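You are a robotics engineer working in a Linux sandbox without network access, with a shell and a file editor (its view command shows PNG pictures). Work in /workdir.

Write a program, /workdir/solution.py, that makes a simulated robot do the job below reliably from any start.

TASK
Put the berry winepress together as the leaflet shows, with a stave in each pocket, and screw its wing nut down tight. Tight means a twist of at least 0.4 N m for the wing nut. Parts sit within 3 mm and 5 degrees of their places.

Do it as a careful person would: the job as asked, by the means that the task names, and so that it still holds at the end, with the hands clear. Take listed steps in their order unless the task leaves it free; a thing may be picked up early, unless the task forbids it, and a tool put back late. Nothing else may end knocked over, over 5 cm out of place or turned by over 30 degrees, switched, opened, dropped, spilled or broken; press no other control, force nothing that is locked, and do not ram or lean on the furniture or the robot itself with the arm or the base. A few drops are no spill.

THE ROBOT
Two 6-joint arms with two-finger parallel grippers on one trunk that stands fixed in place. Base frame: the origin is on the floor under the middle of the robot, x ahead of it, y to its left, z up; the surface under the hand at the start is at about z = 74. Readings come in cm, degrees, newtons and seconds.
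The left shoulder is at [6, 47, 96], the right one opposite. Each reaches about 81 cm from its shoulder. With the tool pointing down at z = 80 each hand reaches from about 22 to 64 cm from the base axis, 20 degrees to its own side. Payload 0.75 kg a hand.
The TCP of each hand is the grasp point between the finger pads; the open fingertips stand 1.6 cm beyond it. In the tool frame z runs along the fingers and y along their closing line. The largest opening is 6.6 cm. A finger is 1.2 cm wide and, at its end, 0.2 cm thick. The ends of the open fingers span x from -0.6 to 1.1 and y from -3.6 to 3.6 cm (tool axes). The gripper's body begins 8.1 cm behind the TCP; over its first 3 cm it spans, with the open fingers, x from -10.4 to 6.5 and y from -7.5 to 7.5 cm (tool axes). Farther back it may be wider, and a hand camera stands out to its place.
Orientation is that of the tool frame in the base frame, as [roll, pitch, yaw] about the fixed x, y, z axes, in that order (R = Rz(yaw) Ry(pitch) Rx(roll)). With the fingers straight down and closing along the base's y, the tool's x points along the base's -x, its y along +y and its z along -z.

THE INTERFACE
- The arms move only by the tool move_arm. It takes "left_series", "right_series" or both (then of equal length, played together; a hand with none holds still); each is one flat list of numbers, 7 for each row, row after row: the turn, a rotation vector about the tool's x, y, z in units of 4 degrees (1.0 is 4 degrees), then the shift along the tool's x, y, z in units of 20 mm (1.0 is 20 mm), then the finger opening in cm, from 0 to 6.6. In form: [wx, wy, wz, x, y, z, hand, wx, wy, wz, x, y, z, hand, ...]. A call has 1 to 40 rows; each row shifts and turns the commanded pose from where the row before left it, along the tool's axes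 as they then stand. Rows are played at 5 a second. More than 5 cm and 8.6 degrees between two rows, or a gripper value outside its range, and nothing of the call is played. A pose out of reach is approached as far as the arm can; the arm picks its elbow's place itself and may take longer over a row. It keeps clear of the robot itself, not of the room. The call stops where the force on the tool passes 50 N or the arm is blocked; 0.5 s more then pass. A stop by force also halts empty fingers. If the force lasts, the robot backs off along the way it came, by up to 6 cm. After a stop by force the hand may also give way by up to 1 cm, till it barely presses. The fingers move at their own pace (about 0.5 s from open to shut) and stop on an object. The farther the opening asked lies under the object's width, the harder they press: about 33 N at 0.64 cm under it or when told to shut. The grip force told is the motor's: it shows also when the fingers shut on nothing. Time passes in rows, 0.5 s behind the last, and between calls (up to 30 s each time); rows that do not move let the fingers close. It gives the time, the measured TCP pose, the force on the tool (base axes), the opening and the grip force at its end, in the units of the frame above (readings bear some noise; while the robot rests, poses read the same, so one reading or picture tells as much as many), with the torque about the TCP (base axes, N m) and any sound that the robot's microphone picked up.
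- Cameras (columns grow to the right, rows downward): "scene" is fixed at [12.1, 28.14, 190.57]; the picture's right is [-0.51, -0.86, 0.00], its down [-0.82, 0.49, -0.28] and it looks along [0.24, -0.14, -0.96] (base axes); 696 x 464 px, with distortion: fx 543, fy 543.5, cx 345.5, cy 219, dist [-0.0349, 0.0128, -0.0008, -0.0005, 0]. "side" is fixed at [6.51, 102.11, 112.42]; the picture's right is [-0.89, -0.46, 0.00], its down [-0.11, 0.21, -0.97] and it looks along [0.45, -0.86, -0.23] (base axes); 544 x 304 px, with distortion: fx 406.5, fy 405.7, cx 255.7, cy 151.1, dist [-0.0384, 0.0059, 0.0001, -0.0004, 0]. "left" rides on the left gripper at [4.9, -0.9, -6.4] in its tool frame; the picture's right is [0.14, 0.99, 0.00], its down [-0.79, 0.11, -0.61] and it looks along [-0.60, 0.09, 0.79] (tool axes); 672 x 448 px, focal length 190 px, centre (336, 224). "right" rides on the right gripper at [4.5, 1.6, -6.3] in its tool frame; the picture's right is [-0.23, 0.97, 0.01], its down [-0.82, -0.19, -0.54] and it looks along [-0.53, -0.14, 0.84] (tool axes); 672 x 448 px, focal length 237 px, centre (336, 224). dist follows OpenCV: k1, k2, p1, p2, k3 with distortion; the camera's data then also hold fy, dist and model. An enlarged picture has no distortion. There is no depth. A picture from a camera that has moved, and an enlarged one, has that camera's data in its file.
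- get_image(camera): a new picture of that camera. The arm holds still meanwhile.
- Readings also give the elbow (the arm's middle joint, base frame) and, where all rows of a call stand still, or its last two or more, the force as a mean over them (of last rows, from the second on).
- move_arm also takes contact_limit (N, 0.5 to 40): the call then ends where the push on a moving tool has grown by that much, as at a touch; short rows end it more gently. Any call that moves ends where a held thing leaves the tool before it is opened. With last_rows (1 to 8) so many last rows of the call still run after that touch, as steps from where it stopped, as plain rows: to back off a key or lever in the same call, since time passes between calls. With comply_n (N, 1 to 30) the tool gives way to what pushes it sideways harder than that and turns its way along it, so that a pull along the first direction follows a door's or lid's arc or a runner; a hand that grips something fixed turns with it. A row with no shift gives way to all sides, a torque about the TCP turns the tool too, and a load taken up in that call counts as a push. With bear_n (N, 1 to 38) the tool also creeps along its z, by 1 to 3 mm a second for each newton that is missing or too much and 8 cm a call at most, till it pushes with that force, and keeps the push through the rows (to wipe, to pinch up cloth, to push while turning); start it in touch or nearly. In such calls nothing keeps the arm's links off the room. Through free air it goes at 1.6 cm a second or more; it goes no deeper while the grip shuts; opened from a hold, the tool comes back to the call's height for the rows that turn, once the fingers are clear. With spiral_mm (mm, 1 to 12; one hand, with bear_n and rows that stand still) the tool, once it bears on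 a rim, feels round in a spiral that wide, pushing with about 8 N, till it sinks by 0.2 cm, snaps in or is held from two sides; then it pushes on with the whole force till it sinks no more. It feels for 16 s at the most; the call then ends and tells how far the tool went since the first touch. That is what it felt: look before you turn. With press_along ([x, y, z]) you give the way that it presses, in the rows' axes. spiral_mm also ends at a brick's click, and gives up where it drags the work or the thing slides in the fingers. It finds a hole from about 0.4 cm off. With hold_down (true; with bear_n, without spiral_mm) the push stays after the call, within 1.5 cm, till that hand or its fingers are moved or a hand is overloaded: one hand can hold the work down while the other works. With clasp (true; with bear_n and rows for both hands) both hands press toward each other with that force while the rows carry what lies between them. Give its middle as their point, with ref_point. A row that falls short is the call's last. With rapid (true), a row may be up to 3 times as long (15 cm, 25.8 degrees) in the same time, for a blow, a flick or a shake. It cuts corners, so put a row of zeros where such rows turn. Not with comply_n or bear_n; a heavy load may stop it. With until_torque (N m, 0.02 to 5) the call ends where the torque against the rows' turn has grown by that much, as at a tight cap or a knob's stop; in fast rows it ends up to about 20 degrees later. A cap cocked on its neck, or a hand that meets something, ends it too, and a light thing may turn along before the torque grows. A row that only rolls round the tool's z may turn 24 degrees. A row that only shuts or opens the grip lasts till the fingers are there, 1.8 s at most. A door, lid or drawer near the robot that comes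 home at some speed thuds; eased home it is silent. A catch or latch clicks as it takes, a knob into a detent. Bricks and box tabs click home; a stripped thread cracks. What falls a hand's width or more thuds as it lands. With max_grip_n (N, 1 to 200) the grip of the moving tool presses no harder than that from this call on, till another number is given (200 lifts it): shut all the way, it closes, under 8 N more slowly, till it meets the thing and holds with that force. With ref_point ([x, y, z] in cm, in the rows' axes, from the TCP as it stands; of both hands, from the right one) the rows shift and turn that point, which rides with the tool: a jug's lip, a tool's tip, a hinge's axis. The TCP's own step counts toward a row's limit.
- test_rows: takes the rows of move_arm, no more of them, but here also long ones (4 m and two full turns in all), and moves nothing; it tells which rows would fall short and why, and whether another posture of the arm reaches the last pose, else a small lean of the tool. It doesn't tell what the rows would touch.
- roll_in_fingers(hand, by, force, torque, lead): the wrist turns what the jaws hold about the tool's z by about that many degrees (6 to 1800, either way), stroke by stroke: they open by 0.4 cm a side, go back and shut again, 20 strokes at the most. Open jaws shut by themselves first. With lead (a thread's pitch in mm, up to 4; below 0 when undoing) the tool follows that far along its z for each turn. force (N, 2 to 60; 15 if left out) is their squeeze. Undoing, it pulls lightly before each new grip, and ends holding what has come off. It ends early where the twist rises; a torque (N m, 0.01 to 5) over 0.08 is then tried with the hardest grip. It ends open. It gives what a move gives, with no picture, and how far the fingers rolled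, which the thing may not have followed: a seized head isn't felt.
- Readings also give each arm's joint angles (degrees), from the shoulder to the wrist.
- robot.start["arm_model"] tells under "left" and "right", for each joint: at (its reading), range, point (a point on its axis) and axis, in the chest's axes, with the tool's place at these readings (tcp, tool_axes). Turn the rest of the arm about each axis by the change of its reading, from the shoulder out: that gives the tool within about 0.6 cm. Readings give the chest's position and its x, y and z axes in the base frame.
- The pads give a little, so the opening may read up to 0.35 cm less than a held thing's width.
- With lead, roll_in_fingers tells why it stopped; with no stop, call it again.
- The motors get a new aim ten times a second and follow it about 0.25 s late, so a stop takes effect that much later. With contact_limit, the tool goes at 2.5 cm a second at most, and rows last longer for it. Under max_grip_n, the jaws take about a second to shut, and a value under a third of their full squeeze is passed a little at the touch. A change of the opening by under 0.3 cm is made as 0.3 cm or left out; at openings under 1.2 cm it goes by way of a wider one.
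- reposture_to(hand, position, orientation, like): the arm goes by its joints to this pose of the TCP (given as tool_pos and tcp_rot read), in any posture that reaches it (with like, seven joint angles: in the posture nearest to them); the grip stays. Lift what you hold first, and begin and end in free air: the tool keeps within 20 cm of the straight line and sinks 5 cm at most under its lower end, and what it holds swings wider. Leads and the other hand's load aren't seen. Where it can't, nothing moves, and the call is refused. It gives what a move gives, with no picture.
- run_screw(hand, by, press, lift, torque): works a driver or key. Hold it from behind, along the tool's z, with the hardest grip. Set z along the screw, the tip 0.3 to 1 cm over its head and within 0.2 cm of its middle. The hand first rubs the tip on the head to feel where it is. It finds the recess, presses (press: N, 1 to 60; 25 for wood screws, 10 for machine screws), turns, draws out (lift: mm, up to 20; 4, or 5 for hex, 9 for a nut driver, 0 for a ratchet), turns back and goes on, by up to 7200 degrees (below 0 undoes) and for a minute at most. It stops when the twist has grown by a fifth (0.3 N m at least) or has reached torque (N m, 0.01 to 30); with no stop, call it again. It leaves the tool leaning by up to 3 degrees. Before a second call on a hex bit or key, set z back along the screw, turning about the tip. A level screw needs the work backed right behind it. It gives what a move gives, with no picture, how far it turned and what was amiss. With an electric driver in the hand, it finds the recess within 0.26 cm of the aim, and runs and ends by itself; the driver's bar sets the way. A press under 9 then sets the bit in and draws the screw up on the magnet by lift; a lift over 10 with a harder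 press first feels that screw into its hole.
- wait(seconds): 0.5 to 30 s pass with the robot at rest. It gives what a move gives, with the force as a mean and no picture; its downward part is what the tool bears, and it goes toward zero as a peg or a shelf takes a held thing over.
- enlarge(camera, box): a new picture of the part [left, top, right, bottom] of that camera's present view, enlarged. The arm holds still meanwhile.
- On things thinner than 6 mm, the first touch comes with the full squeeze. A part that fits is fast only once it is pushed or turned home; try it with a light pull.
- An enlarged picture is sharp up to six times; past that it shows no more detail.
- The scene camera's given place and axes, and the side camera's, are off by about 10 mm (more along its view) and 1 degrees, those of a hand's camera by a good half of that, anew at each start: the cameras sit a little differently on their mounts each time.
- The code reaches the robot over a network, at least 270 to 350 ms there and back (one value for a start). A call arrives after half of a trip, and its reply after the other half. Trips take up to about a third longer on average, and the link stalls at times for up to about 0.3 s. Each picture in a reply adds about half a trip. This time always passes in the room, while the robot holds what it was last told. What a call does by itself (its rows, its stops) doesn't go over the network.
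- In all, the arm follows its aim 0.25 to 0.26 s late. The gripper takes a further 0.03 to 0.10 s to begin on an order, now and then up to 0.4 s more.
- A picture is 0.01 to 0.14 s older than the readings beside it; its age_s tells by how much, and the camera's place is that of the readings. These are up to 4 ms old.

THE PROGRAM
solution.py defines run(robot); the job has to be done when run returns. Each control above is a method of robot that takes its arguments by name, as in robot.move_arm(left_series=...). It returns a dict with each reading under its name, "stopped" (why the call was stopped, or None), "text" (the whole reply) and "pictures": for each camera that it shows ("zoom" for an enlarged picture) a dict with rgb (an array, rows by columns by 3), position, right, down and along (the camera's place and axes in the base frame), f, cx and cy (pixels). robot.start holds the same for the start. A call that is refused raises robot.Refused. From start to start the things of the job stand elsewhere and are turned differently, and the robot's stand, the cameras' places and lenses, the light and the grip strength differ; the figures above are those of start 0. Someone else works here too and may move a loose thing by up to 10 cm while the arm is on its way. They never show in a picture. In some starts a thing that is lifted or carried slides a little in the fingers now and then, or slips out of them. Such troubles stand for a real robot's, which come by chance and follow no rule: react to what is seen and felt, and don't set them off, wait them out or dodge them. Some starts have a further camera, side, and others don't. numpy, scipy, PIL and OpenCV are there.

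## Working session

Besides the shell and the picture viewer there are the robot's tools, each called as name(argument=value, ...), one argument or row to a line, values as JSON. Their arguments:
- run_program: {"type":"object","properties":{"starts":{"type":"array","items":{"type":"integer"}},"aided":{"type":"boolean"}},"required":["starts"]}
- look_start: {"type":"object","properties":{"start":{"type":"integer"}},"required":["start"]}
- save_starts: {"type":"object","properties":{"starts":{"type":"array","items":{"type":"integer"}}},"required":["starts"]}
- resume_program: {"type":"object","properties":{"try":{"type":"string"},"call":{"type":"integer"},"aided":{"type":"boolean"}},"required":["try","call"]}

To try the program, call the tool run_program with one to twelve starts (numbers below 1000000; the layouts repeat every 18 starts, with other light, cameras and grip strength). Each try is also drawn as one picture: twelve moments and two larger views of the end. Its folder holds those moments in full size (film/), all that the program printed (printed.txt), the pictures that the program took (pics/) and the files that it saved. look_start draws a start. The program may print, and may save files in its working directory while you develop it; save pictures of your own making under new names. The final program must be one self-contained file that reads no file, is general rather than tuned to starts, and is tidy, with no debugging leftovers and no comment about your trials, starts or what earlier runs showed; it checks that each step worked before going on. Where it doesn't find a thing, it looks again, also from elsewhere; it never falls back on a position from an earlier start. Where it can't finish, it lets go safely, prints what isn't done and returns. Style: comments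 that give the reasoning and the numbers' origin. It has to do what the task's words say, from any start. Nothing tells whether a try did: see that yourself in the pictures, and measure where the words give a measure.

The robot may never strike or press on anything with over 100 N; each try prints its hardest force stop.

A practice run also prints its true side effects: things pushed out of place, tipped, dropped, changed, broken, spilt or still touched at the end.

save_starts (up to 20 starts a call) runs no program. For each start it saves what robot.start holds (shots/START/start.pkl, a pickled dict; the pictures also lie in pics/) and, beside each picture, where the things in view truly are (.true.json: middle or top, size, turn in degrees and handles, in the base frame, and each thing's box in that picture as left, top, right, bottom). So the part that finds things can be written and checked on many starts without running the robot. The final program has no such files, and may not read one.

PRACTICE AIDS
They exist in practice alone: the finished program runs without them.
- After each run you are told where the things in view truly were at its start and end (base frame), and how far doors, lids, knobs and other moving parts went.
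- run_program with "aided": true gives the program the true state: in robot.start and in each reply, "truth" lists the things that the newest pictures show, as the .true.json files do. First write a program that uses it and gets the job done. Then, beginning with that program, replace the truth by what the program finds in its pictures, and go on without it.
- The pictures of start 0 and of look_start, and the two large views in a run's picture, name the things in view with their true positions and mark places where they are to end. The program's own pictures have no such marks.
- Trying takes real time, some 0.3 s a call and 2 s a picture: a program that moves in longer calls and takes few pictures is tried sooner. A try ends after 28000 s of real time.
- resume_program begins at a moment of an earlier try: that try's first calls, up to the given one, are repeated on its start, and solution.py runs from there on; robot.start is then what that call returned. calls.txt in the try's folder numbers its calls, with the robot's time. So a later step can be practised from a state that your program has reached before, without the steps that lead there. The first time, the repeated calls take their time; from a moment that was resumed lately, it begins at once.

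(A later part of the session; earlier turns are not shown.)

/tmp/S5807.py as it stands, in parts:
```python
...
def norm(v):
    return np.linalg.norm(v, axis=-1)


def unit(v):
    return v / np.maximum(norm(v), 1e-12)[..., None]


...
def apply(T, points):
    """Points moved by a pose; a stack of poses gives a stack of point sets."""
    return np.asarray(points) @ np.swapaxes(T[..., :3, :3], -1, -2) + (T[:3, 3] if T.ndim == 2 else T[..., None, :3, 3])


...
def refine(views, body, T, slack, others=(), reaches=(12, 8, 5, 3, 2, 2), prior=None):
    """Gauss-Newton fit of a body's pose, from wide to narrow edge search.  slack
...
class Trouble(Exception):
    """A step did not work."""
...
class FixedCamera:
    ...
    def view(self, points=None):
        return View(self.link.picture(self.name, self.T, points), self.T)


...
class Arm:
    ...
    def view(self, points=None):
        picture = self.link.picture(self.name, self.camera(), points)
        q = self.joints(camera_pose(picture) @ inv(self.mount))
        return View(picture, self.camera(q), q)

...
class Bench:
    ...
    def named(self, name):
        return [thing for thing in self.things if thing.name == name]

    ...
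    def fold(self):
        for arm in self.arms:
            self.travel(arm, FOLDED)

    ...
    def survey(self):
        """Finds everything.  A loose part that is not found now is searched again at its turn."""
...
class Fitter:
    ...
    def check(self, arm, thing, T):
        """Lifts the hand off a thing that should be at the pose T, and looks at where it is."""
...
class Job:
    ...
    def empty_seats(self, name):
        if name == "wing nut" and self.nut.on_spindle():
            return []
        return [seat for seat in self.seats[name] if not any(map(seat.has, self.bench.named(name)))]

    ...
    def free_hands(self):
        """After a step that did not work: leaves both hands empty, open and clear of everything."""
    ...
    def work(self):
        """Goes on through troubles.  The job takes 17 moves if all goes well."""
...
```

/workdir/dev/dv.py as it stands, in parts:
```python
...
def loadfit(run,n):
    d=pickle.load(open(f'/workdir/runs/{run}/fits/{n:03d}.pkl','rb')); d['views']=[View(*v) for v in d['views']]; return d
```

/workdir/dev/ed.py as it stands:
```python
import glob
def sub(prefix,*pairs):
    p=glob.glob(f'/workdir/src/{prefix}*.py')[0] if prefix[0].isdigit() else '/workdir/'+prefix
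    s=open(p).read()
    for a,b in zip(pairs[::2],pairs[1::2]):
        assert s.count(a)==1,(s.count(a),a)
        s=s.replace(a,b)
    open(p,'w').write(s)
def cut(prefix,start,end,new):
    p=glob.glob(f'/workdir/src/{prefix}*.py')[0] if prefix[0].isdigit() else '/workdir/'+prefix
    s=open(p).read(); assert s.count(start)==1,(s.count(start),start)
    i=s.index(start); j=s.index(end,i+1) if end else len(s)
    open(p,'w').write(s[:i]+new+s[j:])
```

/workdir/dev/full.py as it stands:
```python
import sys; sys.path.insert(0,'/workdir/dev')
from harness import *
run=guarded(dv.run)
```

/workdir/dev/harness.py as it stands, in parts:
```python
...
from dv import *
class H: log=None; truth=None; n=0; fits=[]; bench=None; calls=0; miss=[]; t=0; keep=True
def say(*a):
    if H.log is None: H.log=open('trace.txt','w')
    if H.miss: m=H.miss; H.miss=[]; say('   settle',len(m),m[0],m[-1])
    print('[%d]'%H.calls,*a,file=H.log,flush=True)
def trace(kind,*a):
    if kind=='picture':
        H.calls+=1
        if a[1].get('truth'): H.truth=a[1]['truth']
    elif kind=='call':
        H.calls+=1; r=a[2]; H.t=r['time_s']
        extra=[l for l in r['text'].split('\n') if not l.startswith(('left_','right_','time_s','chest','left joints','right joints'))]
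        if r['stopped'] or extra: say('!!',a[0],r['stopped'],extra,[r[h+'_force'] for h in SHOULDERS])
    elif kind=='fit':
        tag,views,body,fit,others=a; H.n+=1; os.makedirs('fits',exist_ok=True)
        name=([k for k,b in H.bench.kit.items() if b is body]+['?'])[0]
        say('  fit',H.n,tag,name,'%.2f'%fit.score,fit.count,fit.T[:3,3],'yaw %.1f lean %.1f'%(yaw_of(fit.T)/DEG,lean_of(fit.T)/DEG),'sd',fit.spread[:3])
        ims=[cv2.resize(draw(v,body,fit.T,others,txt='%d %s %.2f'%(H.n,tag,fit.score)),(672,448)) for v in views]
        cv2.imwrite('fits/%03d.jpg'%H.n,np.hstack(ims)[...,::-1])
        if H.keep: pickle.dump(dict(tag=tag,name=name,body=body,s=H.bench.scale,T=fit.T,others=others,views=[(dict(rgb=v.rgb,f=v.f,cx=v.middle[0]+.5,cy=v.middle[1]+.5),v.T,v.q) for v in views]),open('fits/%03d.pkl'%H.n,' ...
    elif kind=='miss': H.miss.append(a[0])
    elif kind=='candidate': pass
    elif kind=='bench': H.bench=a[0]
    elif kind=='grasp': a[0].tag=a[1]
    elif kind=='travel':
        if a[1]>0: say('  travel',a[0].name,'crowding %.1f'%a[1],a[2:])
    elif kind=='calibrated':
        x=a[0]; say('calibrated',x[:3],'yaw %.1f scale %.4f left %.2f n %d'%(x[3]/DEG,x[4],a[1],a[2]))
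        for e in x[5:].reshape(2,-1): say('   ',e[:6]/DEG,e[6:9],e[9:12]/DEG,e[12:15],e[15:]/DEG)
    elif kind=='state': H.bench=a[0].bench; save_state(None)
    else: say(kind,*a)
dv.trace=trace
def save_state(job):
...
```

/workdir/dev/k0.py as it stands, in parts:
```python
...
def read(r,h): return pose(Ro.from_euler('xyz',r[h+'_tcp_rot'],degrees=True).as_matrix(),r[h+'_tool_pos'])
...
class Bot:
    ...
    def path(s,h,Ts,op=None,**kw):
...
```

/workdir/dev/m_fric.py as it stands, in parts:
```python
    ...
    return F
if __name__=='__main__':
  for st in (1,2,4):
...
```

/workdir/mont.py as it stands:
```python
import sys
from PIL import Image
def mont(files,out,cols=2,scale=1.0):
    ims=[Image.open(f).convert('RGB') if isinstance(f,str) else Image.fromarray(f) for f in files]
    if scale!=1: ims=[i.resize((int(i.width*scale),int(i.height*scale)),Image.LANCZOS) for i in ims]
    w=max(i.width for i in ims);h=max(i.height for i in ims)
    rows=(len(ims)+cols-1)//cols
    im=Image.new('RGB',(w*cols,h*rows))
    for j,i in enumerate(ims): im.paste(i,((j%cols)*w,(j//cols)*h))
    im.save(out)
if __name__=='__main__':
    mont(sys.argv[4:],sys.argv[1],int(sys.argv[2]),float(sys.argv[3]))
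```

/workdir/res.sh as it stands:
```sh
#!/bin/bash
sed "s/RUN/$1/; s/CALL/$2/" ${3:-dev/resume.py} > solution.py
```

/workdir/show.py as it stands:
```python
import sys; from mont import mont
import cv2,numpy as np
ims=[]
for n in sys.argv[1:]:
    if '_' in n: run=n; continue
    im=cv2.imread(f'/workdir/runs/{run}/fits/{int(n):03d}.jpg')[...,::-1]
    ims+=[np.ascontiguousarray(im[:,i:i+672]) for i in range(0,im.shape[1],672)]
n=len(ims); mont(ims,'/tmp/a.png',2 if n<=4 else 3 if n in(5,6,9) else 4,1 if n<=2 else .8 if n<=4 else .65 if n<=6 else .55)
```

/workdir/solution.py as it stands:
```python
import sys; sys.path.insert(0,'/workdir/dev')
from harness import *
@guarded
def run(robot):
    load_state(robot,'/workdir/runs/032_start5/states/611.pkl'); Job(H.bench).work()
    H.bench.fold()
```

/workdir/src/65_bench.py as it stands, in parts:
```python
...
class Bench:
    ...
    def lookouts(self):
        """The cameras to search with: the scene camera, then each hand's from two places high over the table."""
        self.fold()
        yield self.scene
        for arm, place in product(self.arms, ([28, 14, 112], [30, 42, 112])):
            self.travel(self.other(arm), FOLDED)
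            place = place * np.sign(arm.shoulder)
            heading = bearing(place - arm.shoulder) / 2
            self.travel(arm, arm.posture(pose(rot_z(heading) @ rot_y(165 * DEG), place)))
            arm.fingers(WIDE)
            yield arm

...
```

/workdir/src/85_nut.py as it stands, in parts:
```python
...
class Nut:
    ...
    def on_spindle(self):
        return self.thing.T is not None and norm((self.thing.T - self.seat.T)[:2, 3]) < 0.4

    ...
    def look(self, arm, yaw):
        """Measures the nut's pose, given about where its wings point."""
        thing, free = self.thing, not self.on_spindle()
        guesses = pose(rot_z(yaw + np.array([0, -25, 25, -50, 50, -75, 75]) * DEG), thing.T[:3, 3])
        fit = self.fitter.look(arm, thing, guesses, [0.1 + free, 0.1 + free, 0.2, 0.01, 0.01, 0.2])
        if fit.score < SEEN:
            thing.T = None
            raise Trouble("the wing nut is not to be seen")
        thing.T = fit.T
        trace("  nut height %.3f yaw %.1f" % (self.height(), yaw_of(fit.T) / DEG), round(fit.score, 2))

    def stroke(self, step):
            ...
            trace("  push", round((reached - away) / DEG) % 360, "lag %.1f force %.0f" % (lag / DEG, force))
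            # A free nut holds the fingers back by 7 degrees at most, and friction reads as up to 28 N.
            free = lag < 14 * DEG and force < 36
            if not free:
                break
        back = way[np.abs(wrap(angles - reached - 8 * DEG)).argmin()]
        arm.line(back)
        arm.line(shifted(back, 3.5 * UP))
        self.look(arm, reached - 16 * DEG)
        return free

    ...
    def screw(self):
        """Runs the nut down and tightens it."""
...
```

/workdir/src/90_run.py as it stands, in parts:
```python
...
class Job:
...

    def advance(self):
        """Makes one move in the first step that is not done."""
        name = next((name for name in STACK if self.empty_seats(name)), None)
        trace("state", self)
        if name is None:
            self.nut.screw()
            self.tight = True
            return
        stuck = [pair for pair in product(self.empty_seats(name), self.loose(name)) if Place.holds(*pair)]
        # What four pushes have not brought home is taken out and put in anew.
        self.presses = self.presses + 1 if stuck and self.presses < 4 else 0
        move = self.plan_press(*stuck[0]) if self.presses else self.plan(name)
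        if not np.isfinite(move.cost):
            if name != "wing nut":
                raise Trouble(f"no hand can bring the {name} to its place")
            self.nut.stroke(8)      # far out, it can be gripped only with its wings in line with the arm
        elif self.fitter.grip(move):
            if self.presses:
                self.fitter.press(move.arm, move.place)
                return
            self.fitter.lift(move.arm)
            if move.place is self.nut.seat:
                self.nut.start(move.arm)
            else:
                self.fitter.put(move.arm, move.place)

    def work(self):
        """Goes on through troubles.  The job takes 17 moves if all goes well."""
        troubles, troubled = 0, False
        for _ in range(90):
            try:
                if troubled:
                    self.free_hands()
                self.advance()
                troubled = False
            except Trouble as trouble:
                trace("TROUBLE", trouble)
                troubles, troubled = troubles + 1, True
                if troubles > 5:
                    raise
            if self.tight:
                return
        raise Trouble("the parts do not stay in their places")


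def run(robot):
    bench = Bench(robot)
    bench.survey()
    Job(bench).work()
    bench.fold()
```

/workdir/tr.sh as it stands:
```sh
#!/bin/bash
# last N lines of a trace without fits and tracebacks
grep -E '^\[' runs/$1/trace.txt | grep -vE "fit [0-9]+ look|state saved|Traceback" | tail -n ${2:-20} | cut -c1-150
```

```bash
cd /workdir && ./tr.sh 033_start5 300 | grep -v "fit [0-9]* take\|moved by\|settle" | head -130
```

```text
[612] PLAN wing nut 0 inf left (0, 0, 0, 3.1, 0) 
[615]   push 71 lag -0.6 force 26
[616]   push 15 lag 0.1 force 25
[620] TROUBLE the wing nut is not to be seen
[628]   fit 2 examine wing nut 0.06 193 [50.15 -0.5  90.83] yaw 13.6 lean 0.0 sd [0.81 0.67 2.64]
[629]   fit 3 examine wing nut 0.92 179 [ 67.79 -10.23  74.49] yaw 62.5 lean 0.0 sd [0.05 0.27 0.53]
[629] PLAN wing nut 0 7.9 right (-20, 48, 0, 3.1, 1) 
[640]   gripped 2.96 3.09 [-0.04  0.02  0.05]
[646]   slid [ 0.01 -0.01  0.03 -0.08 -0.05  0.08] 0.42 [0.06 0.08 0.04]
[646]   over place: lift 4.0 fall 0.00
[651]   slid [-0.03  0.01  0.03 -0.31 -0.63 -0.53] 0.47 [0.06 0.05 0.03]
[652]   down 0.76 [-0.13  0.05  0.95] [-10.9, -9.7, 7.6]
[654]   slid [-0.14 -0.04 -0.08 -0.21 -4.07 -0.31] 0.39 [0.08 0.05 0.03]
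[656]   nut turned [-0.1  -0.03 -0.09] 66
[661]   sits [-0.01  0.03 -0.08  0.22  0.11 -0.63] 0.61
[664]   push 106 lag 1.1 force 20
[665]   push 44 lag 3.1 force 24
[666]   push 17 lag 2.4 force 26
[670]   nut height 1.139 yaw 53.5 0.61
[673]   push 156 lag 4.3 force 19
[674]   push 88 lag 0.7 force 22
[675]   push 25 lag 1.7 force 24
[676]   push 21 lag 5.6 force 25
[680]   nut height 1.042 yaw 53.5 0.58
[683]   push 154 lag 2.8 force 18
[684]   push 87 lag -0.4 force 22
[685]   push 26 lag 2.9 force 24
[686]   push 18 lag 3.3 force 25
[690]   nut height 0.952 yaw 54.1 0.61
[693]   push 155 lag 2.6 force 19
[694]   push 88 lag -0.5 force 21
[695]   push 27 lag 3.3 force 26
[696]   push 20 lag 5.0 force 25
[700]   nut height 0.847 yaw 55.2 0.59
[703]   push 157 lag 3.2 force 19
[704]   push 89 lag 0.1 force 21
[705]   push 27 lag 2.2 force 24
[706]   push 20 lag 5.0 force 25
[710]   nut height 0.755 yaw 55.1 0.6
[713]   push 156 lag 3.2 force 18
[714]   push 90 lag 1.1 force 22
[715]   push 29 lag 4.0 force 24
[716]   push 19 lag 3.9 force 25
[720]   nut height 0.659 yaw 53.6 0.58
[723]   push 155 lag 3.2 force 18
[724]   push 87 lag -0.4 force 22
[725]   push 26 lag 2.0 force 25
[726]   push 18 lag 2.8 force 18
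[730]   nut height 0.567 yaw 51.5 0.61
[733]   push 154 lag 4.0 force 19
[734]   push 87 lag 1.1 force 21
[735]   push 25 lag 3.2 force 25
[736]   push 20 lag 5.3 force 24
[740]   nut height 0.485 yaw 55.9 0.6
[743]   push 159 lag 4.7 force 19
[744]   push 90 lag 0.3 force 21
[745]   push 29 lag 2.7 force 25
[746]   push 19 lag 4.0 force 26
[750]   nut height 0.388 yaw 54.1 0.62
[753]   push 156 lag 3.8 force 18
[754]   push 89 lag 1.1 force 21
[755]   push 28 lag 4.0 force 24
[756]   push 20 lag 5.1 force 25
[760]   nut height 0.294 yaw 54.5 0.65
[763]   push 156 lag 3.6 force 16
[764]   push 88 lag -0.9 force 22
[765]   push 28 lag 3.2 force 25
[766]   push 17 lag 2.4 force 23
[770]   nut height 0.195 yaw 53.1 0.64
[773]   push 207 lag 0.0 force 22
[774]   push 201 lag 2.3 force 22
[775]   push 195 lag 3.6 force 21
[776]   push 188 lag 4.7 force 21
[777]   push 179 lag 4.0 force 9
[778]   push 172 lag 4.3 force 7
[779]   push 161 lag 1.4 force 18
[780]   push 153 lag 1.6 force 18
[781]   push 145 lag 1.7 force 19
[782]   push 137 lag 1.4 force 19
[783]   push 129 lag 1.4 force 20
[784]   push 120 lag 0.7 force 19
[785]   push 112 lag 1.2 force 21
[786]   push 104 lag 0.3 force 20
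[787]   push 96 lag 0.5 force 21
[788]   push 87 lag 0.1 force 21
[789]   push 79 lag -0.5 force 22
[790]   push 72 lag 0.5 force 22
[791]   push 64 lag 0.8 force 22
[792]   push 56 lag 1.3 force 23
[793]   push 49 lag 1.5 force 23
[794]   push 41 lag 2.1 force 25
[795]   push 34 lag 2.5 force 25
[796]   push 28 lag 4.4 force 24
[797]   push 19 lag 3.8 force 24
[801]   nut height 0.090 yaw 53.1 0.63
[804]   push 208 lag 1.0 force 17
[805]   push 202 lag 3.0 force 22
[806]   push 194 lag 2.8 force 21
[807]   push 187 lag 3.5 force 14
[808]   push 181 lag 5.6 force 13
[809]   push 168 lag 0.6 force 7
[810]   push 165 lag 6.1 force 10
[811]   push 154 lag 2.9 force 18
[812]   push 145 lag 2.0 force 17
[813]   push 137 lag 2.1 force 19
[814]   push 130 lag 2.3 force 19
[815]   push 120 lag 0.5 force 19
[816]   push 112 lag 0.8 force 19
[817]   push 103 lag -0.2 force 20
[818]   push 95 lag -0.6 force 21
[819]   push 87 lag -0.4 force 21
[820]   push 78 lag -0.8 force 21
[821]   push 70 lag -0.9 force 22
[822]   push 63 lag -0.1 force 22
[823]   push 55 lag -0.7 force 23
[824]   push 49 lag 1.5 force 24
[825]   push 43 lag 3.6 force 24
[826]   push 36 lag 4.3 force 25
[827]   push 26 lag 2.7 force 25
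[828]   push 22 lag 6.9 force 25
[832]   nut height 0.009 yaw 55.9 0.67
[835]   push 211 lag 0.9 force 21
[836]   push 207 lag 4.9 force 21
[837]   push 204 lag 9.8 force 22
[838]   push 201 lag 14.8 force 23
[842]   nut height 0.001 yaw -129.4 0.64
[842]   twist left 7.5 12
[852]   torque 1.12 [9.3, -25.9, -1.7] 4.1
[856]   nut height 0.029 yaw -143.7 0.54
```

```bash
cd /workdir && cat > /tmp/e6.py <<'EOF'
import sys; sys.path.insert(0,'/workdir/dev')
from ed import *
sub('85','''        thing, free = self.thing, not self.on_spindle()
''','''        thing = self.thing
''','[0.1 + free, 0.1 + free, 0.2','[0.1, 0.1, 0.2',
'''        self.look(arm, reached - 16 * DEG)
''','''        if self.on_spindle():
            self.look(arm, reached - 16 * DEG)
        else:
            self.thing.T = None     # on the table it slides as it turns
''')
sub('80','''        if fit.score < SEEN:
            raise Trouble(f"the {thing.name} is not seen in its place")
        thing.T = fit.T
''','''        thing.T = fit.T if fit.score > SEEN else None
        if thing.T is None:
            raise Trouble(f"the {thing.name} is not seen in its place")
''')
cut('90','''    def advance(self):''','''        stuck = ''','''    def steps_left(self):
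        return [name for name in STACK if self.empty_seats(name) or name == "wing nut" and not self.tight]

    def advance(self, name):
        """Makes one move toward getting a kind of part in place."""
        trace("state", self)
        if not self.empty_seats(name):
            self.nut.screw()
            self.tight = True
            hoop = self.bench.named("hoop")[0]      # it has play, and the fingers have worked close to it since
            self.fitter.check(self.bench.arms[0], hoop, hoop.T)
            return
''')
cut('90','    def work(self',None,'''    def work(self):
        """Goes on through troubles, within reason: if all goes well, the job takes 17 moves."""
        troubles, troubled = 0, False
        for _ in range(90):
            if not self.steps_left() or troubles > 6:
                break
            try:
                if troubled:
                    self.free_hands()
                troubled = False
                self.advance(self.steps_left()[0])
            except Trouble as trouble:
                trace("TROUBLE", trouble)
                print(f"A step did not work: {trouble}.")
                troubles, troubled = troubles + 1, True

    def withdraw(self):
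        for _ in range(3):
            try:
                self.free_hands()
                return self.bench.fold()
            except Trouble as trouble:
                print(f"The hands did not get clear: {trouble}.")


def run(robot):
    bench = Bench(robot)
    for _ in range(2):
        try:
            bench.survey()
            break
        except Trouble as trouble:
            print(f"The survey did not work: {trouble}.")
    else:
        print("Nothing is put together.")
        return
    job = Job(bench)
    job.work()
    job.withdraw()
    trace("END", job)
    print(f"Not done: {', '.join(job.steps_left())}." if job.steps_left() else "The press is together and its nut is tight.")
''')
sub('65','''        self.fold()
        leaflet = ''','''        self.fold()
        self.things = []
        leaflet = ''')
sub('dev/harness.py','''    else: say(kind,*a)
''','''    elif kind=='END': judge(a[0])
    else: say(kind,*a)
def judge(J):
    b=J.bench; b.scene.view(); out=[]
    for t in H.truth or []:
        if t['name'] in J.seats:
            c=b.kit[t['name']].centre; d=min(norm(apply(s.T,c)-t['centre']) for s in J.seats[t['name']]); tilt=min(t['tilt'],180-t['tilt'])
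            if d>.2 or tilt>3: out.append('%s %.2f %d'%(t['name'],d,tilt))
    say('END t',H.t,J.steps_left(),out); print('off:',out[:4])
''','keep=True','keep=True')
EOF
python /tmp/e6.py; cat > build.py <<'EOF'
import glob,re
def build(pattern='/workdir/src/[0-9]*.py'):
    return '\n\n'.join(open(f).read() for f in sorted(glob.glob(pattern)))
def final():
    return re.sub(r'(?m)^ *trace\(.*\n','',build())
if __name__=='__main__':
    s=final(); compile(s,'solution.py','exec'); assert 'trace' not in s
    open('/workdir/solution.py','w').write(s); print(len(s.split('\n')),'lines; long:',[i+1 for i,l in enumerate(s.split('\n')) if len(l)>120])
EOF
python build.py; cp dev/full.py solution.py
```

```text
1834 lines; long: [264, 1548, 1762, 1833]
```

run_program(
  starts=[22,24,25,26],
  aided=true,
)

```text
start 22: the program ran to its end; ended at 1607 s after 800 calls; force stops 0; side effects: none; picture: runs/034_start22/film.png
truly, at the start (base frame, cm): stave middle [30.1, 42.7, 78.1], turned 103.0 degrees; stave middle [31.0, 38.9, 78.1], turned 103.0 degrees; stave middle [31.9, 35.0, 78.1], turned 103.0 degrees; stave middle [32.9, 31.1, 78.1], turned 103.0 degrees; stave middle [33.8, 27.3, 78.1], turned 103.0 degrees; stave middle [36.9, -13.6, 78.1], turned 92.0 degrees; stave middle [36.9, -17.6, 78.1], turned 90.0 degrees; stave middle [36.9, -21.6, 78.1], turned 90.0 degrees; stave middle [36.9, -25.6, 78.1], turned 90.0 degrees; stave middle [36.9, -29.5, 78.1], turned 90.0 degrees; drain disc middle [31.9, 9.2, 74.3], turned -63.0 degrees; pressing plate middle [64.3, -16.2, 75.2], turned -30.0 degrees; spacer block middle [65.5, -40.2, 74.7], turned 15.0 degrees; thrust collar middle [46.1, -19.0, 74.0], turned 34.0 degrees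; hoop middle [50.4, 32.4, 75.2], turned -151.0 degrees; wing nut middle [60.8, -30.1, 75.1], turned 105.0 degrees
truly, at the end (base frame, cm): stave middle [55.0, 8.4, 80.7], turned -60.0 degrees; stave middle [48.6, 1.3, 80.7], turned -23.0 degrees; stave middle [49.6, 10.7, 80.7], turned 12.0 degrees; stave middle [46.4, 3.4, 80.7], turned -60.0 degrees; stave middle [52.7, 10.3, 80.7], turned -24.0 degrees; stave middle [55.6, 5.4, 80.7], turned 84.0 degrees; stave middle [51.7, 1.0, 80.7], turned 12.0 degrees; stave middle [47.0, 9.2, 80.7], turned -132.0 degrees; stave middle [45.7, 6.4, 80.7], turned -96.0 degrees; stave middle [54.4, 2.6, 80.7], turned -132.0 degrees; drain disc middle [50.7, 5.9, 79.8], turned 54.0 degrees; pressing plate middle [50.7, 5.9, 82.5], turned -64.0 degrees; spacer block middle [50.7, 5.9, 85.6], turned 11.0 degrees; thrust collar middle [50.7, 5.9, 87.5], turned 135.0 degrees; hoop middle [50.6, 5.8, 85.2], turned -78.0 degrees; wing nut middle [50.6, 5.9, 89.8], turned 152.0 degrees
off: ['stave 0.38 0', 'stave 0.27 0', 'stave 0.26 0', 'stave 0.32 0']
The press is together and its nut is tight.

start 24: the program ran to its end; ended at 1634 s after 770 calls; force stops 0; side effects: none; picture: runs/034_start24/film.png
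truly, at the start (base frame, cm): stave middle [25.8, 46.9, 77.8], turned 105.0 degrees; stave middle [26.8, 43.1, 77.8], turned -75.0 degrees; stave middle [27.8, 39.3, 77.8], turned 105.0 degrees; stave middle [28.8, 35.5, 77.8], turned 103.0 degrees; stave middle [29.8, 31.7, 77.8], turned 101.0 degrees; stave middle [37.8, -0.8, 77.8], turned 45.0 degrees; stave middle [35.0, -3.6, 77.8], turned 45.0 degrees; stave middle [32.2, -6.4, 77.8], turned 45.0 degrees; stave middle [29.5, -9.2, 77.8], turned 45.0 degrees; stave middle [26.7, -12.0, 77.8], turned 42.0 degrees; drain disc middle [40.9, 57.3, 74.0], turned -84.0 degrees; pressing plate middle [57.6, -7.4, 74.9], turned 170.0 degrees; spacer block middle [29.1, -29.1, 74.4], turned -80.0 degrees; thrust collar middle [41.4, 4.3, 73.7], turned 166.0 degrees; hoop middle [46.8, 26.4, 74.9], turned 142.0 degrees; wing nut middle [56.8, 7.5, 74.8], turned -8.0 degrees
truly, at the end (base frame, cm): stave middle [47.6, 13.2, 80.4], turned -109.0 degrees; stave middle [45.8, 10.8, 80.4], turned -146.0 degrees; stave middle [40.3, 19.0, 80.4], turned 35.0 degrees; stave middle [38.4, 16.6, 80.4], turned 70.0 degrees; stave middle [43.2, 19.8, 80.4], turned -1.0 degrees; stave middle [46.0, 18.8, 80.4], turned 142.0 degrees; stave middle [42.9, 10.0, 80.4], turned 179.0 degrees; stave middle [47.7, 16.3, 80.4], turned 107.0 degrees; stave middle [38.3, 13.5, 80.4], turned 106.0 degrees; stave middle [40.0, 11.0, 80.4], turned -38.0 degrees; drain disc middle [42.9, 14.9, 79.5], turned 170.0 degrees; pressing plate middle [43.0, 14.9, 82.2], turned 169.0 degrees; spacer block middle [43.0, 15.0, 85.2], turned -170.0 degrees; thrust collar middle [43.0, 14.8, 87.1], turned 149.0 degrees; hoop middle [42.8, 14.8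, 84.9], turned -91.0 degrees; wing nut middle [43.0, 14.9, 89.4], turned -48.0 degrees
off: ['stave 0.70 1', 'stave 0.67 0', 'stave 0.54 0', 'stave 0.51 0']
The press is together and its nut is tight.

start 25: the program ran to its end; ended at 1927 s after 891 calls; force stops 0; side effects: none; picture: runs/034_start25/film.png
truly, at the start (base frame, cm): stave middle [46.4, 26.4, 78.5], turned -74.0 degrees; stave middle [47.4, 22.5, 78.5], turned 106.0 degrees; stave middle [48.5, 18.7, 78.5], turned 106.0 degrees; stave middle [49.6, 14.8, 78.5], turned 106.0 degrees; stave middle [50.7, 11.0, 78.5], turned 106.0 degrees; stave middle [47.9, -28.1, 78.5], turned 65.0 degrees; stave middle [46.2, -31.8, 78.5], turned 65.0 degrees; stave middle [44.5, -35.4, 78.5], turned -112.0 degrees; stave middle [42.8, -39.0, 78.5], turned 65.0 degrees; stave middle [41.2, -42.6, 78.5], turned 65.0 degrees; drain disc middle [49.6, 39.0, 74.6], turned 133.0 degrees; pressing plate middle [63.8, -25.8, 75.5], turned 5.0 degrees; spacer block middle [31.2, -34.8, 75.0], turned 67.0 degrees; thrust collar middle [71.0, -37.7, 74.3], turned -106.0 degrees; hoop middle [39.4, 1.1, 75.5], turned -49.0 degrees; wing nut middle [46.8, -19.4, 75.4], turned -120.0 degrees
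truly, at the end (base frame, cm): stave middle [52.8, -6.9, 81.1], turned -45.0 degrees; stave middle [51.4, -4.2, 81.1], turned 99.0 degrees; stave middle [57.1, 1.6, 81.1], turned 171.0 degrees; stave middle [54.0, 1.1, 81.1], turned 27.0 degrees; stave middle [59.8, 0.2, 81.1], turned 135.0 degrees; stave middle [61.3, -2.6, 81.1], turned 99.0 degrees; stave middle [58.6, -7.8, 81.1], turned 28.0 degrees; stave middle [55.5, -8.3, 81.1], turned -10.0 degrees; stave middle [60.7, -5.5, 81.1], turned 63.0 degrees; stave middle [51.9, -1.1, 81.1], turned -117.0 degrees; drain disc middle [56.4, -3.4, 80.2], turned -160.0 degrees; pressing plate middle [56.4, -3.3, 82.9], turned 2.0 degrees; spacer block middle [56.4, -3.3, 86.0], turned -170.0 degrees; thrust collar middle [56.4, -3.3, 87.9], turned -129.0 degrees; hoop middle [56.2, -3.4, 85.6], turned -99.0 degrees; wing nut middle [56.3, -3.4, 90.2], turned 71.0 degrees
A step did not work: stopped in row 5 (right hand): the held thing left the tool; the commanded pose is now the measured one.
A step did not work: the wing nut is not seen in its place.
off: ['stave 0.48 0', 'stave 0.52 0', 'stave 0.54 0', 'stave 0.50 0']
The press is together and its nut is tight.

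start 26: the program ran to its end; ended at 1986 s after 904 calls; force stops 0; side effects: none; picture: runs/034_start26/film.png
truly, at the start (base frame, cm): stave middle [38.8, 39.3, 78.7], turned 80.0 degrees; stave middle [38.2, 35.3, 78.7], turned -98.0 degrees; stave middle [37.5, 31.3, 78.7], turned 80.0 degrees; stave middle [36.8, 27.3, 78.7], turned 80.0 degrees; stave middle [36.1, 23.3, 78.7], turned 80.0 degrees; stave middle [34.1, -1.4, 78.7], turned -128.0 degrees; stave middle [31.4, -4.4, 78.7], turned 49.0 degrees; stave middle [28.7, -7.5, 78.7], turned 49.0 degrees; stave middle [26.0, -10.5, 78.7], turned 49.0 degrees; stave middle [23.3, -13.6, 78.7], turned -128.0 degrees; drain disc middle [52.5, 41.5, 74.7], turned 3.0 degrees; pressing plate middle [35.0, 13.1, 75.6], turned 89.0 degrees; spacer block middle [69.1, -22.9, 75.1], turned 39.0 degrees; thrust collar middle [25.5, -37.2, 74.4], turned 147.0 degrees; hoop middle [56.3, 24.0, 75.6], turned 154.0 degrees; wing nut middle [39.9, -49.1, 75.5], turned 135.0 degrees
truly, at the end (base frame, cm): stave middle [51.8, 0.4, 81.3], turned 96.0 degrees; stave middle [50.6, 3.3, 81.3], turned 131.0 degrees; stave middle [44.9, 4.7, 81.3], turned 23.0 degrees; stave middle [48.0, 4.9, 81.3], turned -13.0 degrees; stave middle [41.6, -0.4, 81.3], turned -86.0 degrees; stave middle [51.1, -2.7, 81.3], turned -123.0 degrees; stave middle [48.7, -4.7, 81.3], turned 22.0 degrees; stave middle [42.4, 2.7, 81.3], turned 59.0 degrees; stave middle [45.5, -4.9, 81.3], turned 166.0 degrees; stave middle [42.9, -3.2, 81.3], turned 130.0 degrees; drain disc middle [46.7, 0.0, 80.4], turned 20.0 degrees; pressing plate middle [46.7, 0.1, 83.1], turned 16.0 degrees; spacer block middle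 [46.8, 0.0, 86.3], turned 116.0 degrees; thrust collar middle [46.8, 0.0, 88.2], turned 44.0 degrees; hoop middle [46.8, 0.0, 85.9], turned 77.0 degrees; wing nut middle [39.9, -49.1, 75.5], turned 135.0 degrees
A step did not work: the thrust collar is not seen in its place.
A step did not work: the thrust collar is not seen in its place.
A step did not work: the thrust collar is not seen in its place.
A step did not work: the thrust collar is not seen in its place.
A step did not work: the thrust collar is not seen in its place.
A step did not work: the thrust collar is not seen in its place.
A step did not work: the thrust collar is not seen in its place.
off: ['stave 1.03 0', 'stave 1.01 0', 'stave 0.92 0', 'stave 0.98 0']
Not done: thrust collar, wing nut.
```

```bash
cd /workdir; cat > sm.sh <<'EOF'
#!/bin/bash
for d in runs/$1*; do echo "== $d"; grep -E "TROUBLE|!!|PRESS|END|Error|twist|torque|crowding ([2-9]|[1-9][0-9])" $d/trace.txt | cut -c1-170; grep -A30 "  twist" $d/trace.txt | grep -m1 "nut height"; grep -B1 "  twist" $d/trace.txt | grep "nut height"; done
EOF
chmod +x sm.sh; ./sm.sh 034
```

```text
== runs/034_start22
[772]   twist left 1.9 19
[778]   torque 0.55 [11.0, -13.9, 2.5] 2.83
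[779]   torque 0.59 [10.5, -11.9, 3.3] 2.83
[780]   torque 0.68 [-14.8, 12.2, 0.2] 2.83
[781]   torque 0.73 [-16.4, 12.6, -0.2] 2.87
[782]   torque 0.63 [-16.5, 11.8, 0.6] 2.91
[783]   torque 0.62 [-17.0, 11.8, 0.4] 2.91
[784]   torque 0.6 [-15.2, 10.1, 0.5] 2.91
[785]   torque 0.36 [-14.4, 9.9, 0.6] 2.87
[786]   torque 0.78 [-15.0, 10.4, 0.7] 2.87
[787]   torque 1.09 [-19.2, 11.6, -1.0] 2.87
[800] END t 1606.9 [] ['stave 0.38 0', 'stave 0.27 0', 'stave 0.26 0', 'stave 0.32 0', 'stave 0.22 2', 'stave 0.38 0', 'stave 0.32 0', 'stave 0.30 0', 'stave 0.28 0', 'st
[791]   nut height -0.136 yaw -29.1 0.62
[772]   nut height -0.144 yaw -17.9 0.67
== runs/034_start24
[412] PRESS hoop -2.1 left (0, 12, 0, 0.5, 0) [-0.3   5.76  3.12]
[428] PRESS hoop 0.0 left (90, 24, 0, 1.5, 2) [ 5.06 -0.15  1.5 ]
[744]   twist left 1.4 27
[749]   torque 0.59 [-15.3, 10.5, -0.5] 2.82
[750]   torque 0.78 [-14.3, 8.4, -0.3] 2.82
[751]   torque 0.87 [-13.4, 6.7, 1.2] 2.84
[752]   torque 0.77 [-14.1, 6.4, -0.8] 2.86
[753]   torque 0.6 [-11.1, 5.7, 0.8] 2.88
[754]   torque 0.63 [-13.6, 6.0, -1.7] 2.88
[755]   torque 0.53 [-14.6, 7.2, -0.3] 2.86
[756]   torque 0.45 [-13.3, 5.9, -0.2] 2.84
[757]   torque 0.76 [-14.0, 4.6, -0.6] 2.82
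[758]   torque 1.16 [-16.9, 8.6, -0.3] 2.84
[770] END t 1633.4 [] ['stave 0.70 1', 'stave 0.67 0', 'stave 0.54 0', 'stave 0.51 0', 'stave 0.62 0', 'stave 0.63 0', 'stave 0.59 0', 'stave 0.64 0', 'stave 0.57 0', 'st
[762]   nut height -0.052 yaw 132.9 0.65
[744]   nut height -0.069 yaw 141.6 0.57
== runs/034_start25
[120] PRESS drain disc 1.9 right (0, 33, 0, 2.6, 0) [ 0.02 -0.12  1.7 ]
[557] !! move_arm stopped in row 5 (right hand): the held thing left the tool; the commanded pose is now the measured one ['stopped in row 5 (right hand): the held thing 
[557] TROUBLE stopped in row 5 (right hand): the held thing left the tool; the commanded pose is now the measured one
[678] TROUBLE the wing nut is not seen in its place
[867]   twist right 3.5 20
[873]   torque 0.62 [24.3, 13.8, -2.9] 2.86
[874]   torque 0.56 [22.9, 13.8, -4.0] 2.9
[875]   torque 0.67 [20.9, 13.5, -2.5] 2.91
[876]   torque 0.76 [19.1, 10.9, -2.1] 2.94
[877]   torque 0.91 [23.5, 14.8, -2.2] 2.94
[878]   torque 1.03 [22.4, 15.4, -3.3] 2.96
[891] END t 1926.6 [] ['stave 0.48 0', 'stave 0.52 0', 'stave 0.54 0', 'stave 0.50 0', 'stave 0.55 0', 'stave 0.63 0', 'stave 0.54 0', 'stave 0.51 0', 'stave 0.46 2', 'st
[882]   nut height -0.068 yaw 70.8 0.37
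[867]   nut height -0.058 yaw 84.4 0.44
== runs/034_start26
[288] PRESS stave 1.7 left (0, 33, 0, 0.9, 0) [-0.19  0.08  7.65]
[304] PRESS stave 1.7 left (0, 33, 0, 0.9, 0) [-0.2   0.    7.63]
[320] PRESS stave 1.7 left (0, 33, 0, 0.9, 0) [-0.17  0.03  7.64]
[337] PRESS stave 1.6 left (0, 33, 0, 0.9, 0) [-0.18  0.01  7.64]
[382] PRESS stave 1.6 left (0, 33, 0, 0.9, 0) [-0.23 -0.01  7.63]
[398] PRESS stave 1.6 left (0, 33, 0, 0.9, 0) [-0.17  0.02  7.63]
[414] PRESS stave 1.6 left (0, 33, 0, 0.9, 0) [-0.16  0.04  7.64]
[432] PRESS stave 1.6 left (0, 33, 0, 0.9, 0) [-0.17  0.02  7.63]
[478] PRESS stave 1.6 left (0, 33, 0, 0.9, 0) [-0.19  0.02  7.63]
[593] PRESS stave 1.3 right (0, 33, 0, 0.9, 0) [ 0.17 -0.03  7.6 ]
[671] PRESS hoop -0.1 right (90, 24, 0, 1.5, 2) [-5.22 -0.01  1.63]
[787] TROUBLE the thrust collar is not seen in its place
[801] TROUBLE the thrust collar is not seen in its place
[815] TROUBLE the thrust collar is not seen in its place
[844] TROUBLE the thrust collar is not seen in its place
[864] TROUBLE the thrust collar is not seen in its place
[884] TROUBLE the thrust collar is not seen in its place
[898] TROUBLE the thrust collar is not seen in its place
[904] END t 1985.7 ['thrust collar', 'wing nut'] ['stave 1.03 0', 'stave 1.01 0', 'stave 0.92 0', 'stave 0.98 0', 'stave 1.05 0', 'stave 1.05 0', 'stave 1.03 0', 'stave 0
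```

```bash
cd /workdir && for s in 22 24 25 26; do grep -A2 calibrated runs/034_start$s/trace.txt | cut -c1-170; done; grep -E "sits" runs/034_start26/trace.txt | cut -c1-100 | sed -n '1,12p;22,40p'; grep "fit.*look thrust" runs/034_start26/trace.txt | head -6
```

```text
[63] calibrated [50.56  5.6  73.42] yaw 11.6 scale 0.9938 left 0.78 n 23
[63]     [ 0.42 -0.13 -0.03 -2.69 -0.33 -1.72] [-0.26  0.46  0.08] [ 0.23  0.01 -0.07] [-0.01  0.26 -0.01] [-0.13  0.1   0.11]
[63]     [-0.56  0.44  0.35  1.6   0.54 -0.07] [-0.35  0.53  1.46] [ 0.42 -0.14 -0.  ] [ 0.01 -0.26  0.01] [ 0.2  -0.59 -0.14]
[64] calibrated [43.09 15.47 73.26] yaw -1.0 scale 0.9851 left 0.65 n 24
[64]     [-0.41  0.28 -0.28  3.64  1.38 -1.02] [ 0.52 -0.11 -0.76] [ 0.43  0.03 -0.04] [ 0.01 -0.09  0.06] [ 0.24 -0.27 -0.1 ]
[64]     [ 0.52  0.17 -0.24  0.06 -1.99 -2.61] [ 0.21  0.32 -1.26] [ 0.21 -0.28 -0.1 ] [-0.01  0.09 -0.06] [ 0.18 -0.13  0.13]
[62] calibrated [56.19 -2.89 73.87] yaw -8.1 scale 0.9998 left 0.88 n 24
[62]     [ 0.07 -0.22 -0.18  1.13  2.2   4.48] [ 0.61 -0.07 -0.42] [-0.37  0.11  0.18] [0.03 0.   0.04] [0.02 0.29 0.02]
[62]     [ 0.27  0.07  0.16  0.25 -0.6   1.3 ] [ 0.51  0.71 -0.46] [-0.42  0.37  0.05] [-0.02 -0.   -0.04] [ 0.29 -0.23  0.07]
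[61] calibrated [47.43  0.72 73.92] yaw -13.2 scale 1.0156 left 0.83 n 24
[61]     [ 0.35  0.21 -0.53  0.71  0.43  0.3 ] [ 0.51 -0.54 -0.27] [-0.03 -0.29  0.01] [ 0.01  0.23 -0.06] [-0.08 -0.    0.09]
[61]     [-0.2  -0.15 -0.67  3.21 -2.41 -1.57] [-0.32 -0.35  0.6 ] [ 0.2  -0.5  -0.06] [-0.01 -0.23  0.06] [ 0.31  0.44 -0.05]
[113]   sits [-0.06  0.01  0.13 -1.2   0.77  0.  ] 0.38
[158]   sits [ 0.01  0.03  0.17 -0.31  0.18 -0.95] 0.86
[184]   sits [ 0.03  0.04 -0.04 -0.11 -0.2   0.35] 0.86
[230]   sits [ 0.08  0.04 -0.05  0.28 -0.43  0.94] 0.62
[288]   sits [0.13 0.04 0.27 0.9  0.48 0.44] 0.58
[292]   sits [ 0.06  0.02  0.    0.14 -0.39  0.06] 0.6
[304]   sits [0.13 0.06 0.25 0.48 0.57 0.56] 0.61
[308]   sits [ 0.06  0.02  0.    0.13 -0.44 -0.03] 0.64
[320]   sits [0.13 0.03 0.26 0.53 0.3  0.48] 0.61
[324]   sits [ 0.06  0.05 -0.    0.16 -0.1   0.05] 0.59
[337]   sits [0.14 0.04 0.26 0.37 0.34 0.46] 0.61
[341]   sits [ 0.05  0.02  0.    0.23 -0.24 -0.2 ] 0.61
[449]   sits [0.13 0.05 0.25 0.49 0.44 0.44] 0.64
[478]   sits [-0.03 -0.02  0.07 -0.11 -0.38  0.83] 0.5
[482]   sits [ 0.04  0.04  0.02  0.23 -0.08 -0.11] 0.55
[494]   sits [-0.06  0.03  0.16  0.07 -0.69  0.32] 0.67
[529]   sits [ 0.08  0.02  0.18  0.43  0.03 -0.14] 0.7
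[561]   sits [ 0.01  0.05  0.09 -0.14 -0.55  0.64] 0.82
[593]   sits [0.09 0.06 0.22 0.67 0.58 0.75] 0.54
[601]   sits [-0.1  -0.02 -0.1  -0.69 -0.98 -0.18] 0.89
[614]   sits [ 0.01  0.03  0.12 -0.03 -0.88  0.17] 0.86
[639]   sits [-0.04  0.01 -0.02  0.76 -0.48 -0.03] 0.67
[671]   sits [ 0.21 -0.09  0.1  -0.3   1.74 -0.75] 0.45
[680]   sits [-0.1  -0.07  0.06  0.85 -0.98  1.51] 0.54
[694]   sits [-0.    0.01  0.08 -0.31  0.04  0.7 ] 0.5
[726]   sits [-0.03  0.01 -0.09  0.17 -0.79 -0.  ] 0.54
[758]   sits [-0.07 -0.07  0.06 -1.18  0.18  0.  ] 0.34
[787]   sits [ 0.02  0.   -0.09 -0.02 -0.04 -0.  ] 0.29
[801]   sits [-0.01  0.04 -0.15 -0.27  1.19 -0.  ] 0.27
[815]   sits [-0.01 -0.   -0.2  -0.11  1.09 -0.  ] 0.22
[844]   sits [ 0.02  0.01 -0.09 -1.09  0.99  0.  ] 0.26
[773]   fit 146 look thrust collar 0.47 163 [47.4   0.7  92.46] yaw 46.6 lean 0.9 sd [0.06 0.04 0.04]
[777]   fit 147 look thrust collar 0.46 165 [47.49  0.71 91.08] yaw 46.8 lean 0.2 sd [0.06 0.04 0.04]
[782]   fit 148 look thrust collar 0.32 111 [47.43  0.69 87.73] yaw 46.7 lean 1.0 sd [0.07 0.04 0.04]
[787]   fit 149 look thrust collar 0.29 140 [47.44  0.74 87.67] yaw 46.8 lean 0.0 sd [0.06 0.05 0.06]
[801]   fit 151 look thrust collar 0.27 186 [47.3   0.74 87.9 ] yaw -28.2 lean 1.2 sd [0.08 0.05 0.05]
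[815]   fit 153 look thrust collar 0.22 186 [47.31  0.7  87.86] yaw -28.2 lean 1.1 sd [0.08 0.05 0.06]
```

```bash
cd /workdir && grep -E "^\[(113|288|292|758)\].*fit" runs/034_start26/trace.txt | cut -c1-60; grep -E "^\[678\].*fit" runs/034_start25/trace.txt | cut -c1-60; python show.py 034_start26 $(grep -E "^\[(113|288|758|787)\].*fit" runs/034_start26/trace.txt | awk '{print $3}') 034_start25 $(grep -E "^\[(120|678)\].*fit" runs/034_start25/trace.txt | awk '{print $3}')
```

```text
[113]   fit 39 look drain disc 0.38 345 [47.42  0.78 79.76] 
[288]   fit 73 look stave 0.58 151 [45.57  5.49 77.67] yaw 2
[292]   fit 74 look stave 0.60 150 [45.61  5.53 77.67] yaw 2
[758]   fit 144 look spacer block 0.34 266 [47.48  0.64 85.1
[678]   fit 133 look wing nut 0.25 356 [56.12 -2.88 89.79] y
```

View /tmp/a.png

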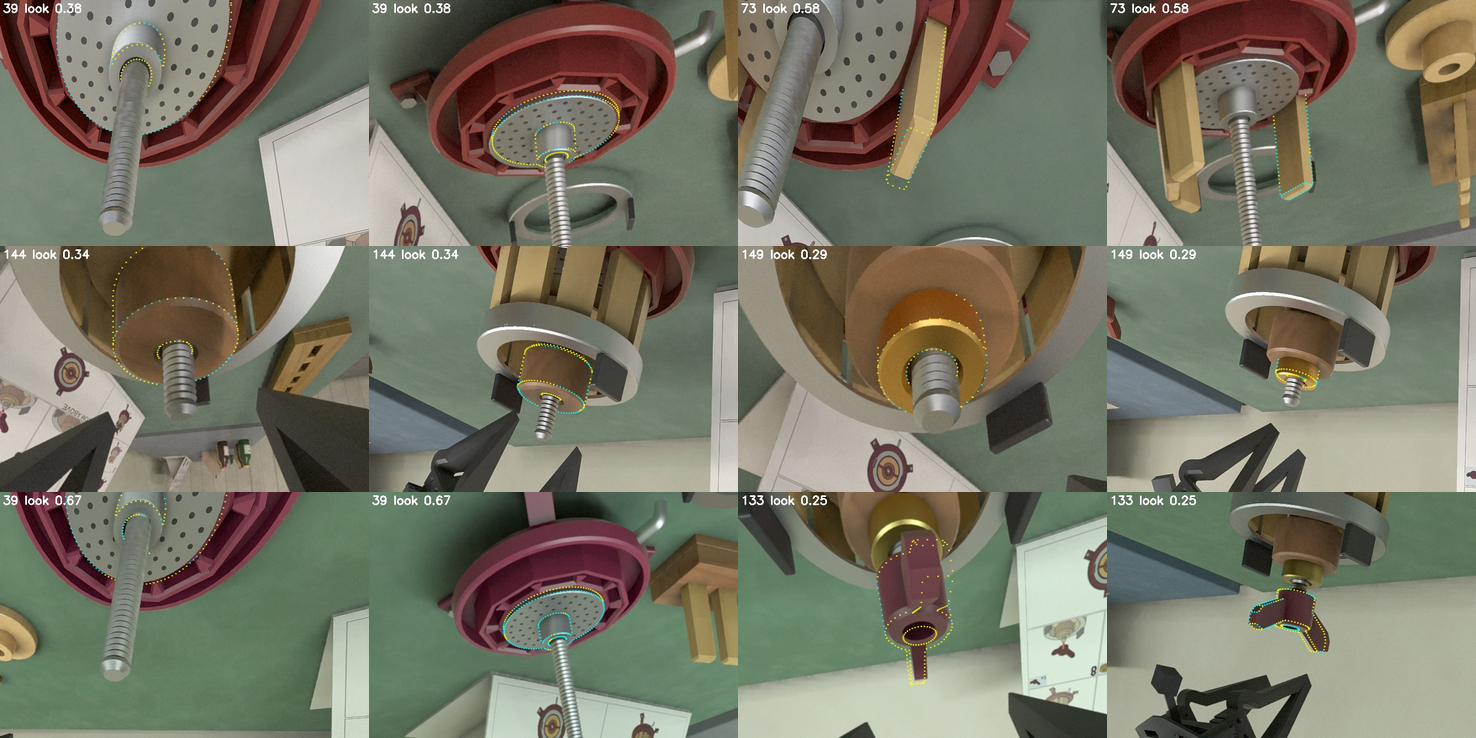

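```bash
cd /workdir && cat > dev/t_off.py <<'EOF'
from dv import *
import glob,collections
for run in sys.argv[1:]:
    res=collections.defaultdict(list)
    for f in sorted(glob.glob(f'/workdir/runs/{run}/fits/*.pkl')):
        d=loadfit(run,int(f[-7:-4]))
        if d['tag']!='look' or d['name'] not in('stave','drain disc'): continue
        k=[i for i,(b,T) in enumerate(d['others']) if len(b.solids)>20][0]; body,T=d['others'][k]
        others=d['others'][:k]+d['others'][k+1:]+[(d['body'],d['T'])]
        for i,v in enumerate(d['views']):
            fit=refine([v],body,T,[.3,.3,.3,0,0,0],others,(12,8,5,3,2,2))
            if fit.count>150:
                sight=unit(apply(T,5*UP)-v.T[:3,3]); e=(fit.T-T)[:3,3]; r=unit(np.cross(sight,UP)); u=np.cross(r,sight)
                side='L' if (d['views'][1].T[1,3]>0)==(i==1) else 'R'
                res[side,'own watch'.split()[i]].append([e@r,e@u,e@sight,fit.score])
    for k,v in sorted(res.items()): print(run,k,len(v),np.mean(v,0),np.std(v,0))
EOF
cd dev; python t_off.py 034_start22 034_start24 & python t_off.py 034_start25 034_start26; wait
```

```text
034_start22 ('L', 'own') 28 [-0.02 -0.05  0.04  0.63] [0.03 0.03 0.03 0.07]
034_start22 ('L', 'watch') 15 [ 0.03  0.11 -0.11  0.66] [0.01 0.01 0.04 0.02]
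034_start22 ('R', 'own') 13 [-0.    0.01  0.01  0.66] [0.02 0.01 0.01 0.06]
034_start22 ('R', 'watch') 24 [ 0.08 -0.07  0.02  0.58] [0.01 0.   0.01 0.03]
034_start24 ('L', 'own') 42 [-0.   -0.01  0.03  0.64] [0.02 0.02 0.03 0.07]
034_start24 ('L', 'watch') 4 [ 0.01 -0.   -0.02  0.74] [0.   0.01 0.02 0.04]
034_start24 ('R', 'own') 4 [ 0.03 -0.04 -0.02  0.65] [0.01 0.01 0.01 0.03]
034_start24 ('R', 'watch') 42 [ 0.03 -0.01 -0.04  0.59] [0.01 0.04 0.02 0.03]
034_start25 ('L', 'own') 30 [ 0.03 -0.02  0.02  0.66] [0.02 0.02 0.02 0.07]
034_start25 ('L', 'watch') 23 [-0.05  0.11 -0.05  0.56] [0.01 0.01 0.04 0.05]
034_start25 ('R', 'own') 20 [-0.01 -0.05  0.    0.63] [0.02 0.02 0.03 0.07]
034_start25 ('R', 'watch') 27 [ 0.02  0.12 -0.08  0.56] [0.01 0.06 0.1  0.05]
034_start26 ('L', 'own') 57 [-0.   -0.    0.05  0.62] [0.02 0.01 0.02 0.08]
034_start26 ('L', 'watch') 19 [ 0.01  0.11 -0.1   0.63] [0.01 0.02 0.04 0.03]
034_start26 ('R', 'own') 19 [-0.03 -0.04  0.05  0.63] [0.04 0.05 0.03 0.04]
034_start26 ('R', 'watch') 50 [ 0.18  0.23 -0.17  0.6 ] [0.05 0.04 0.06 0.06]
```

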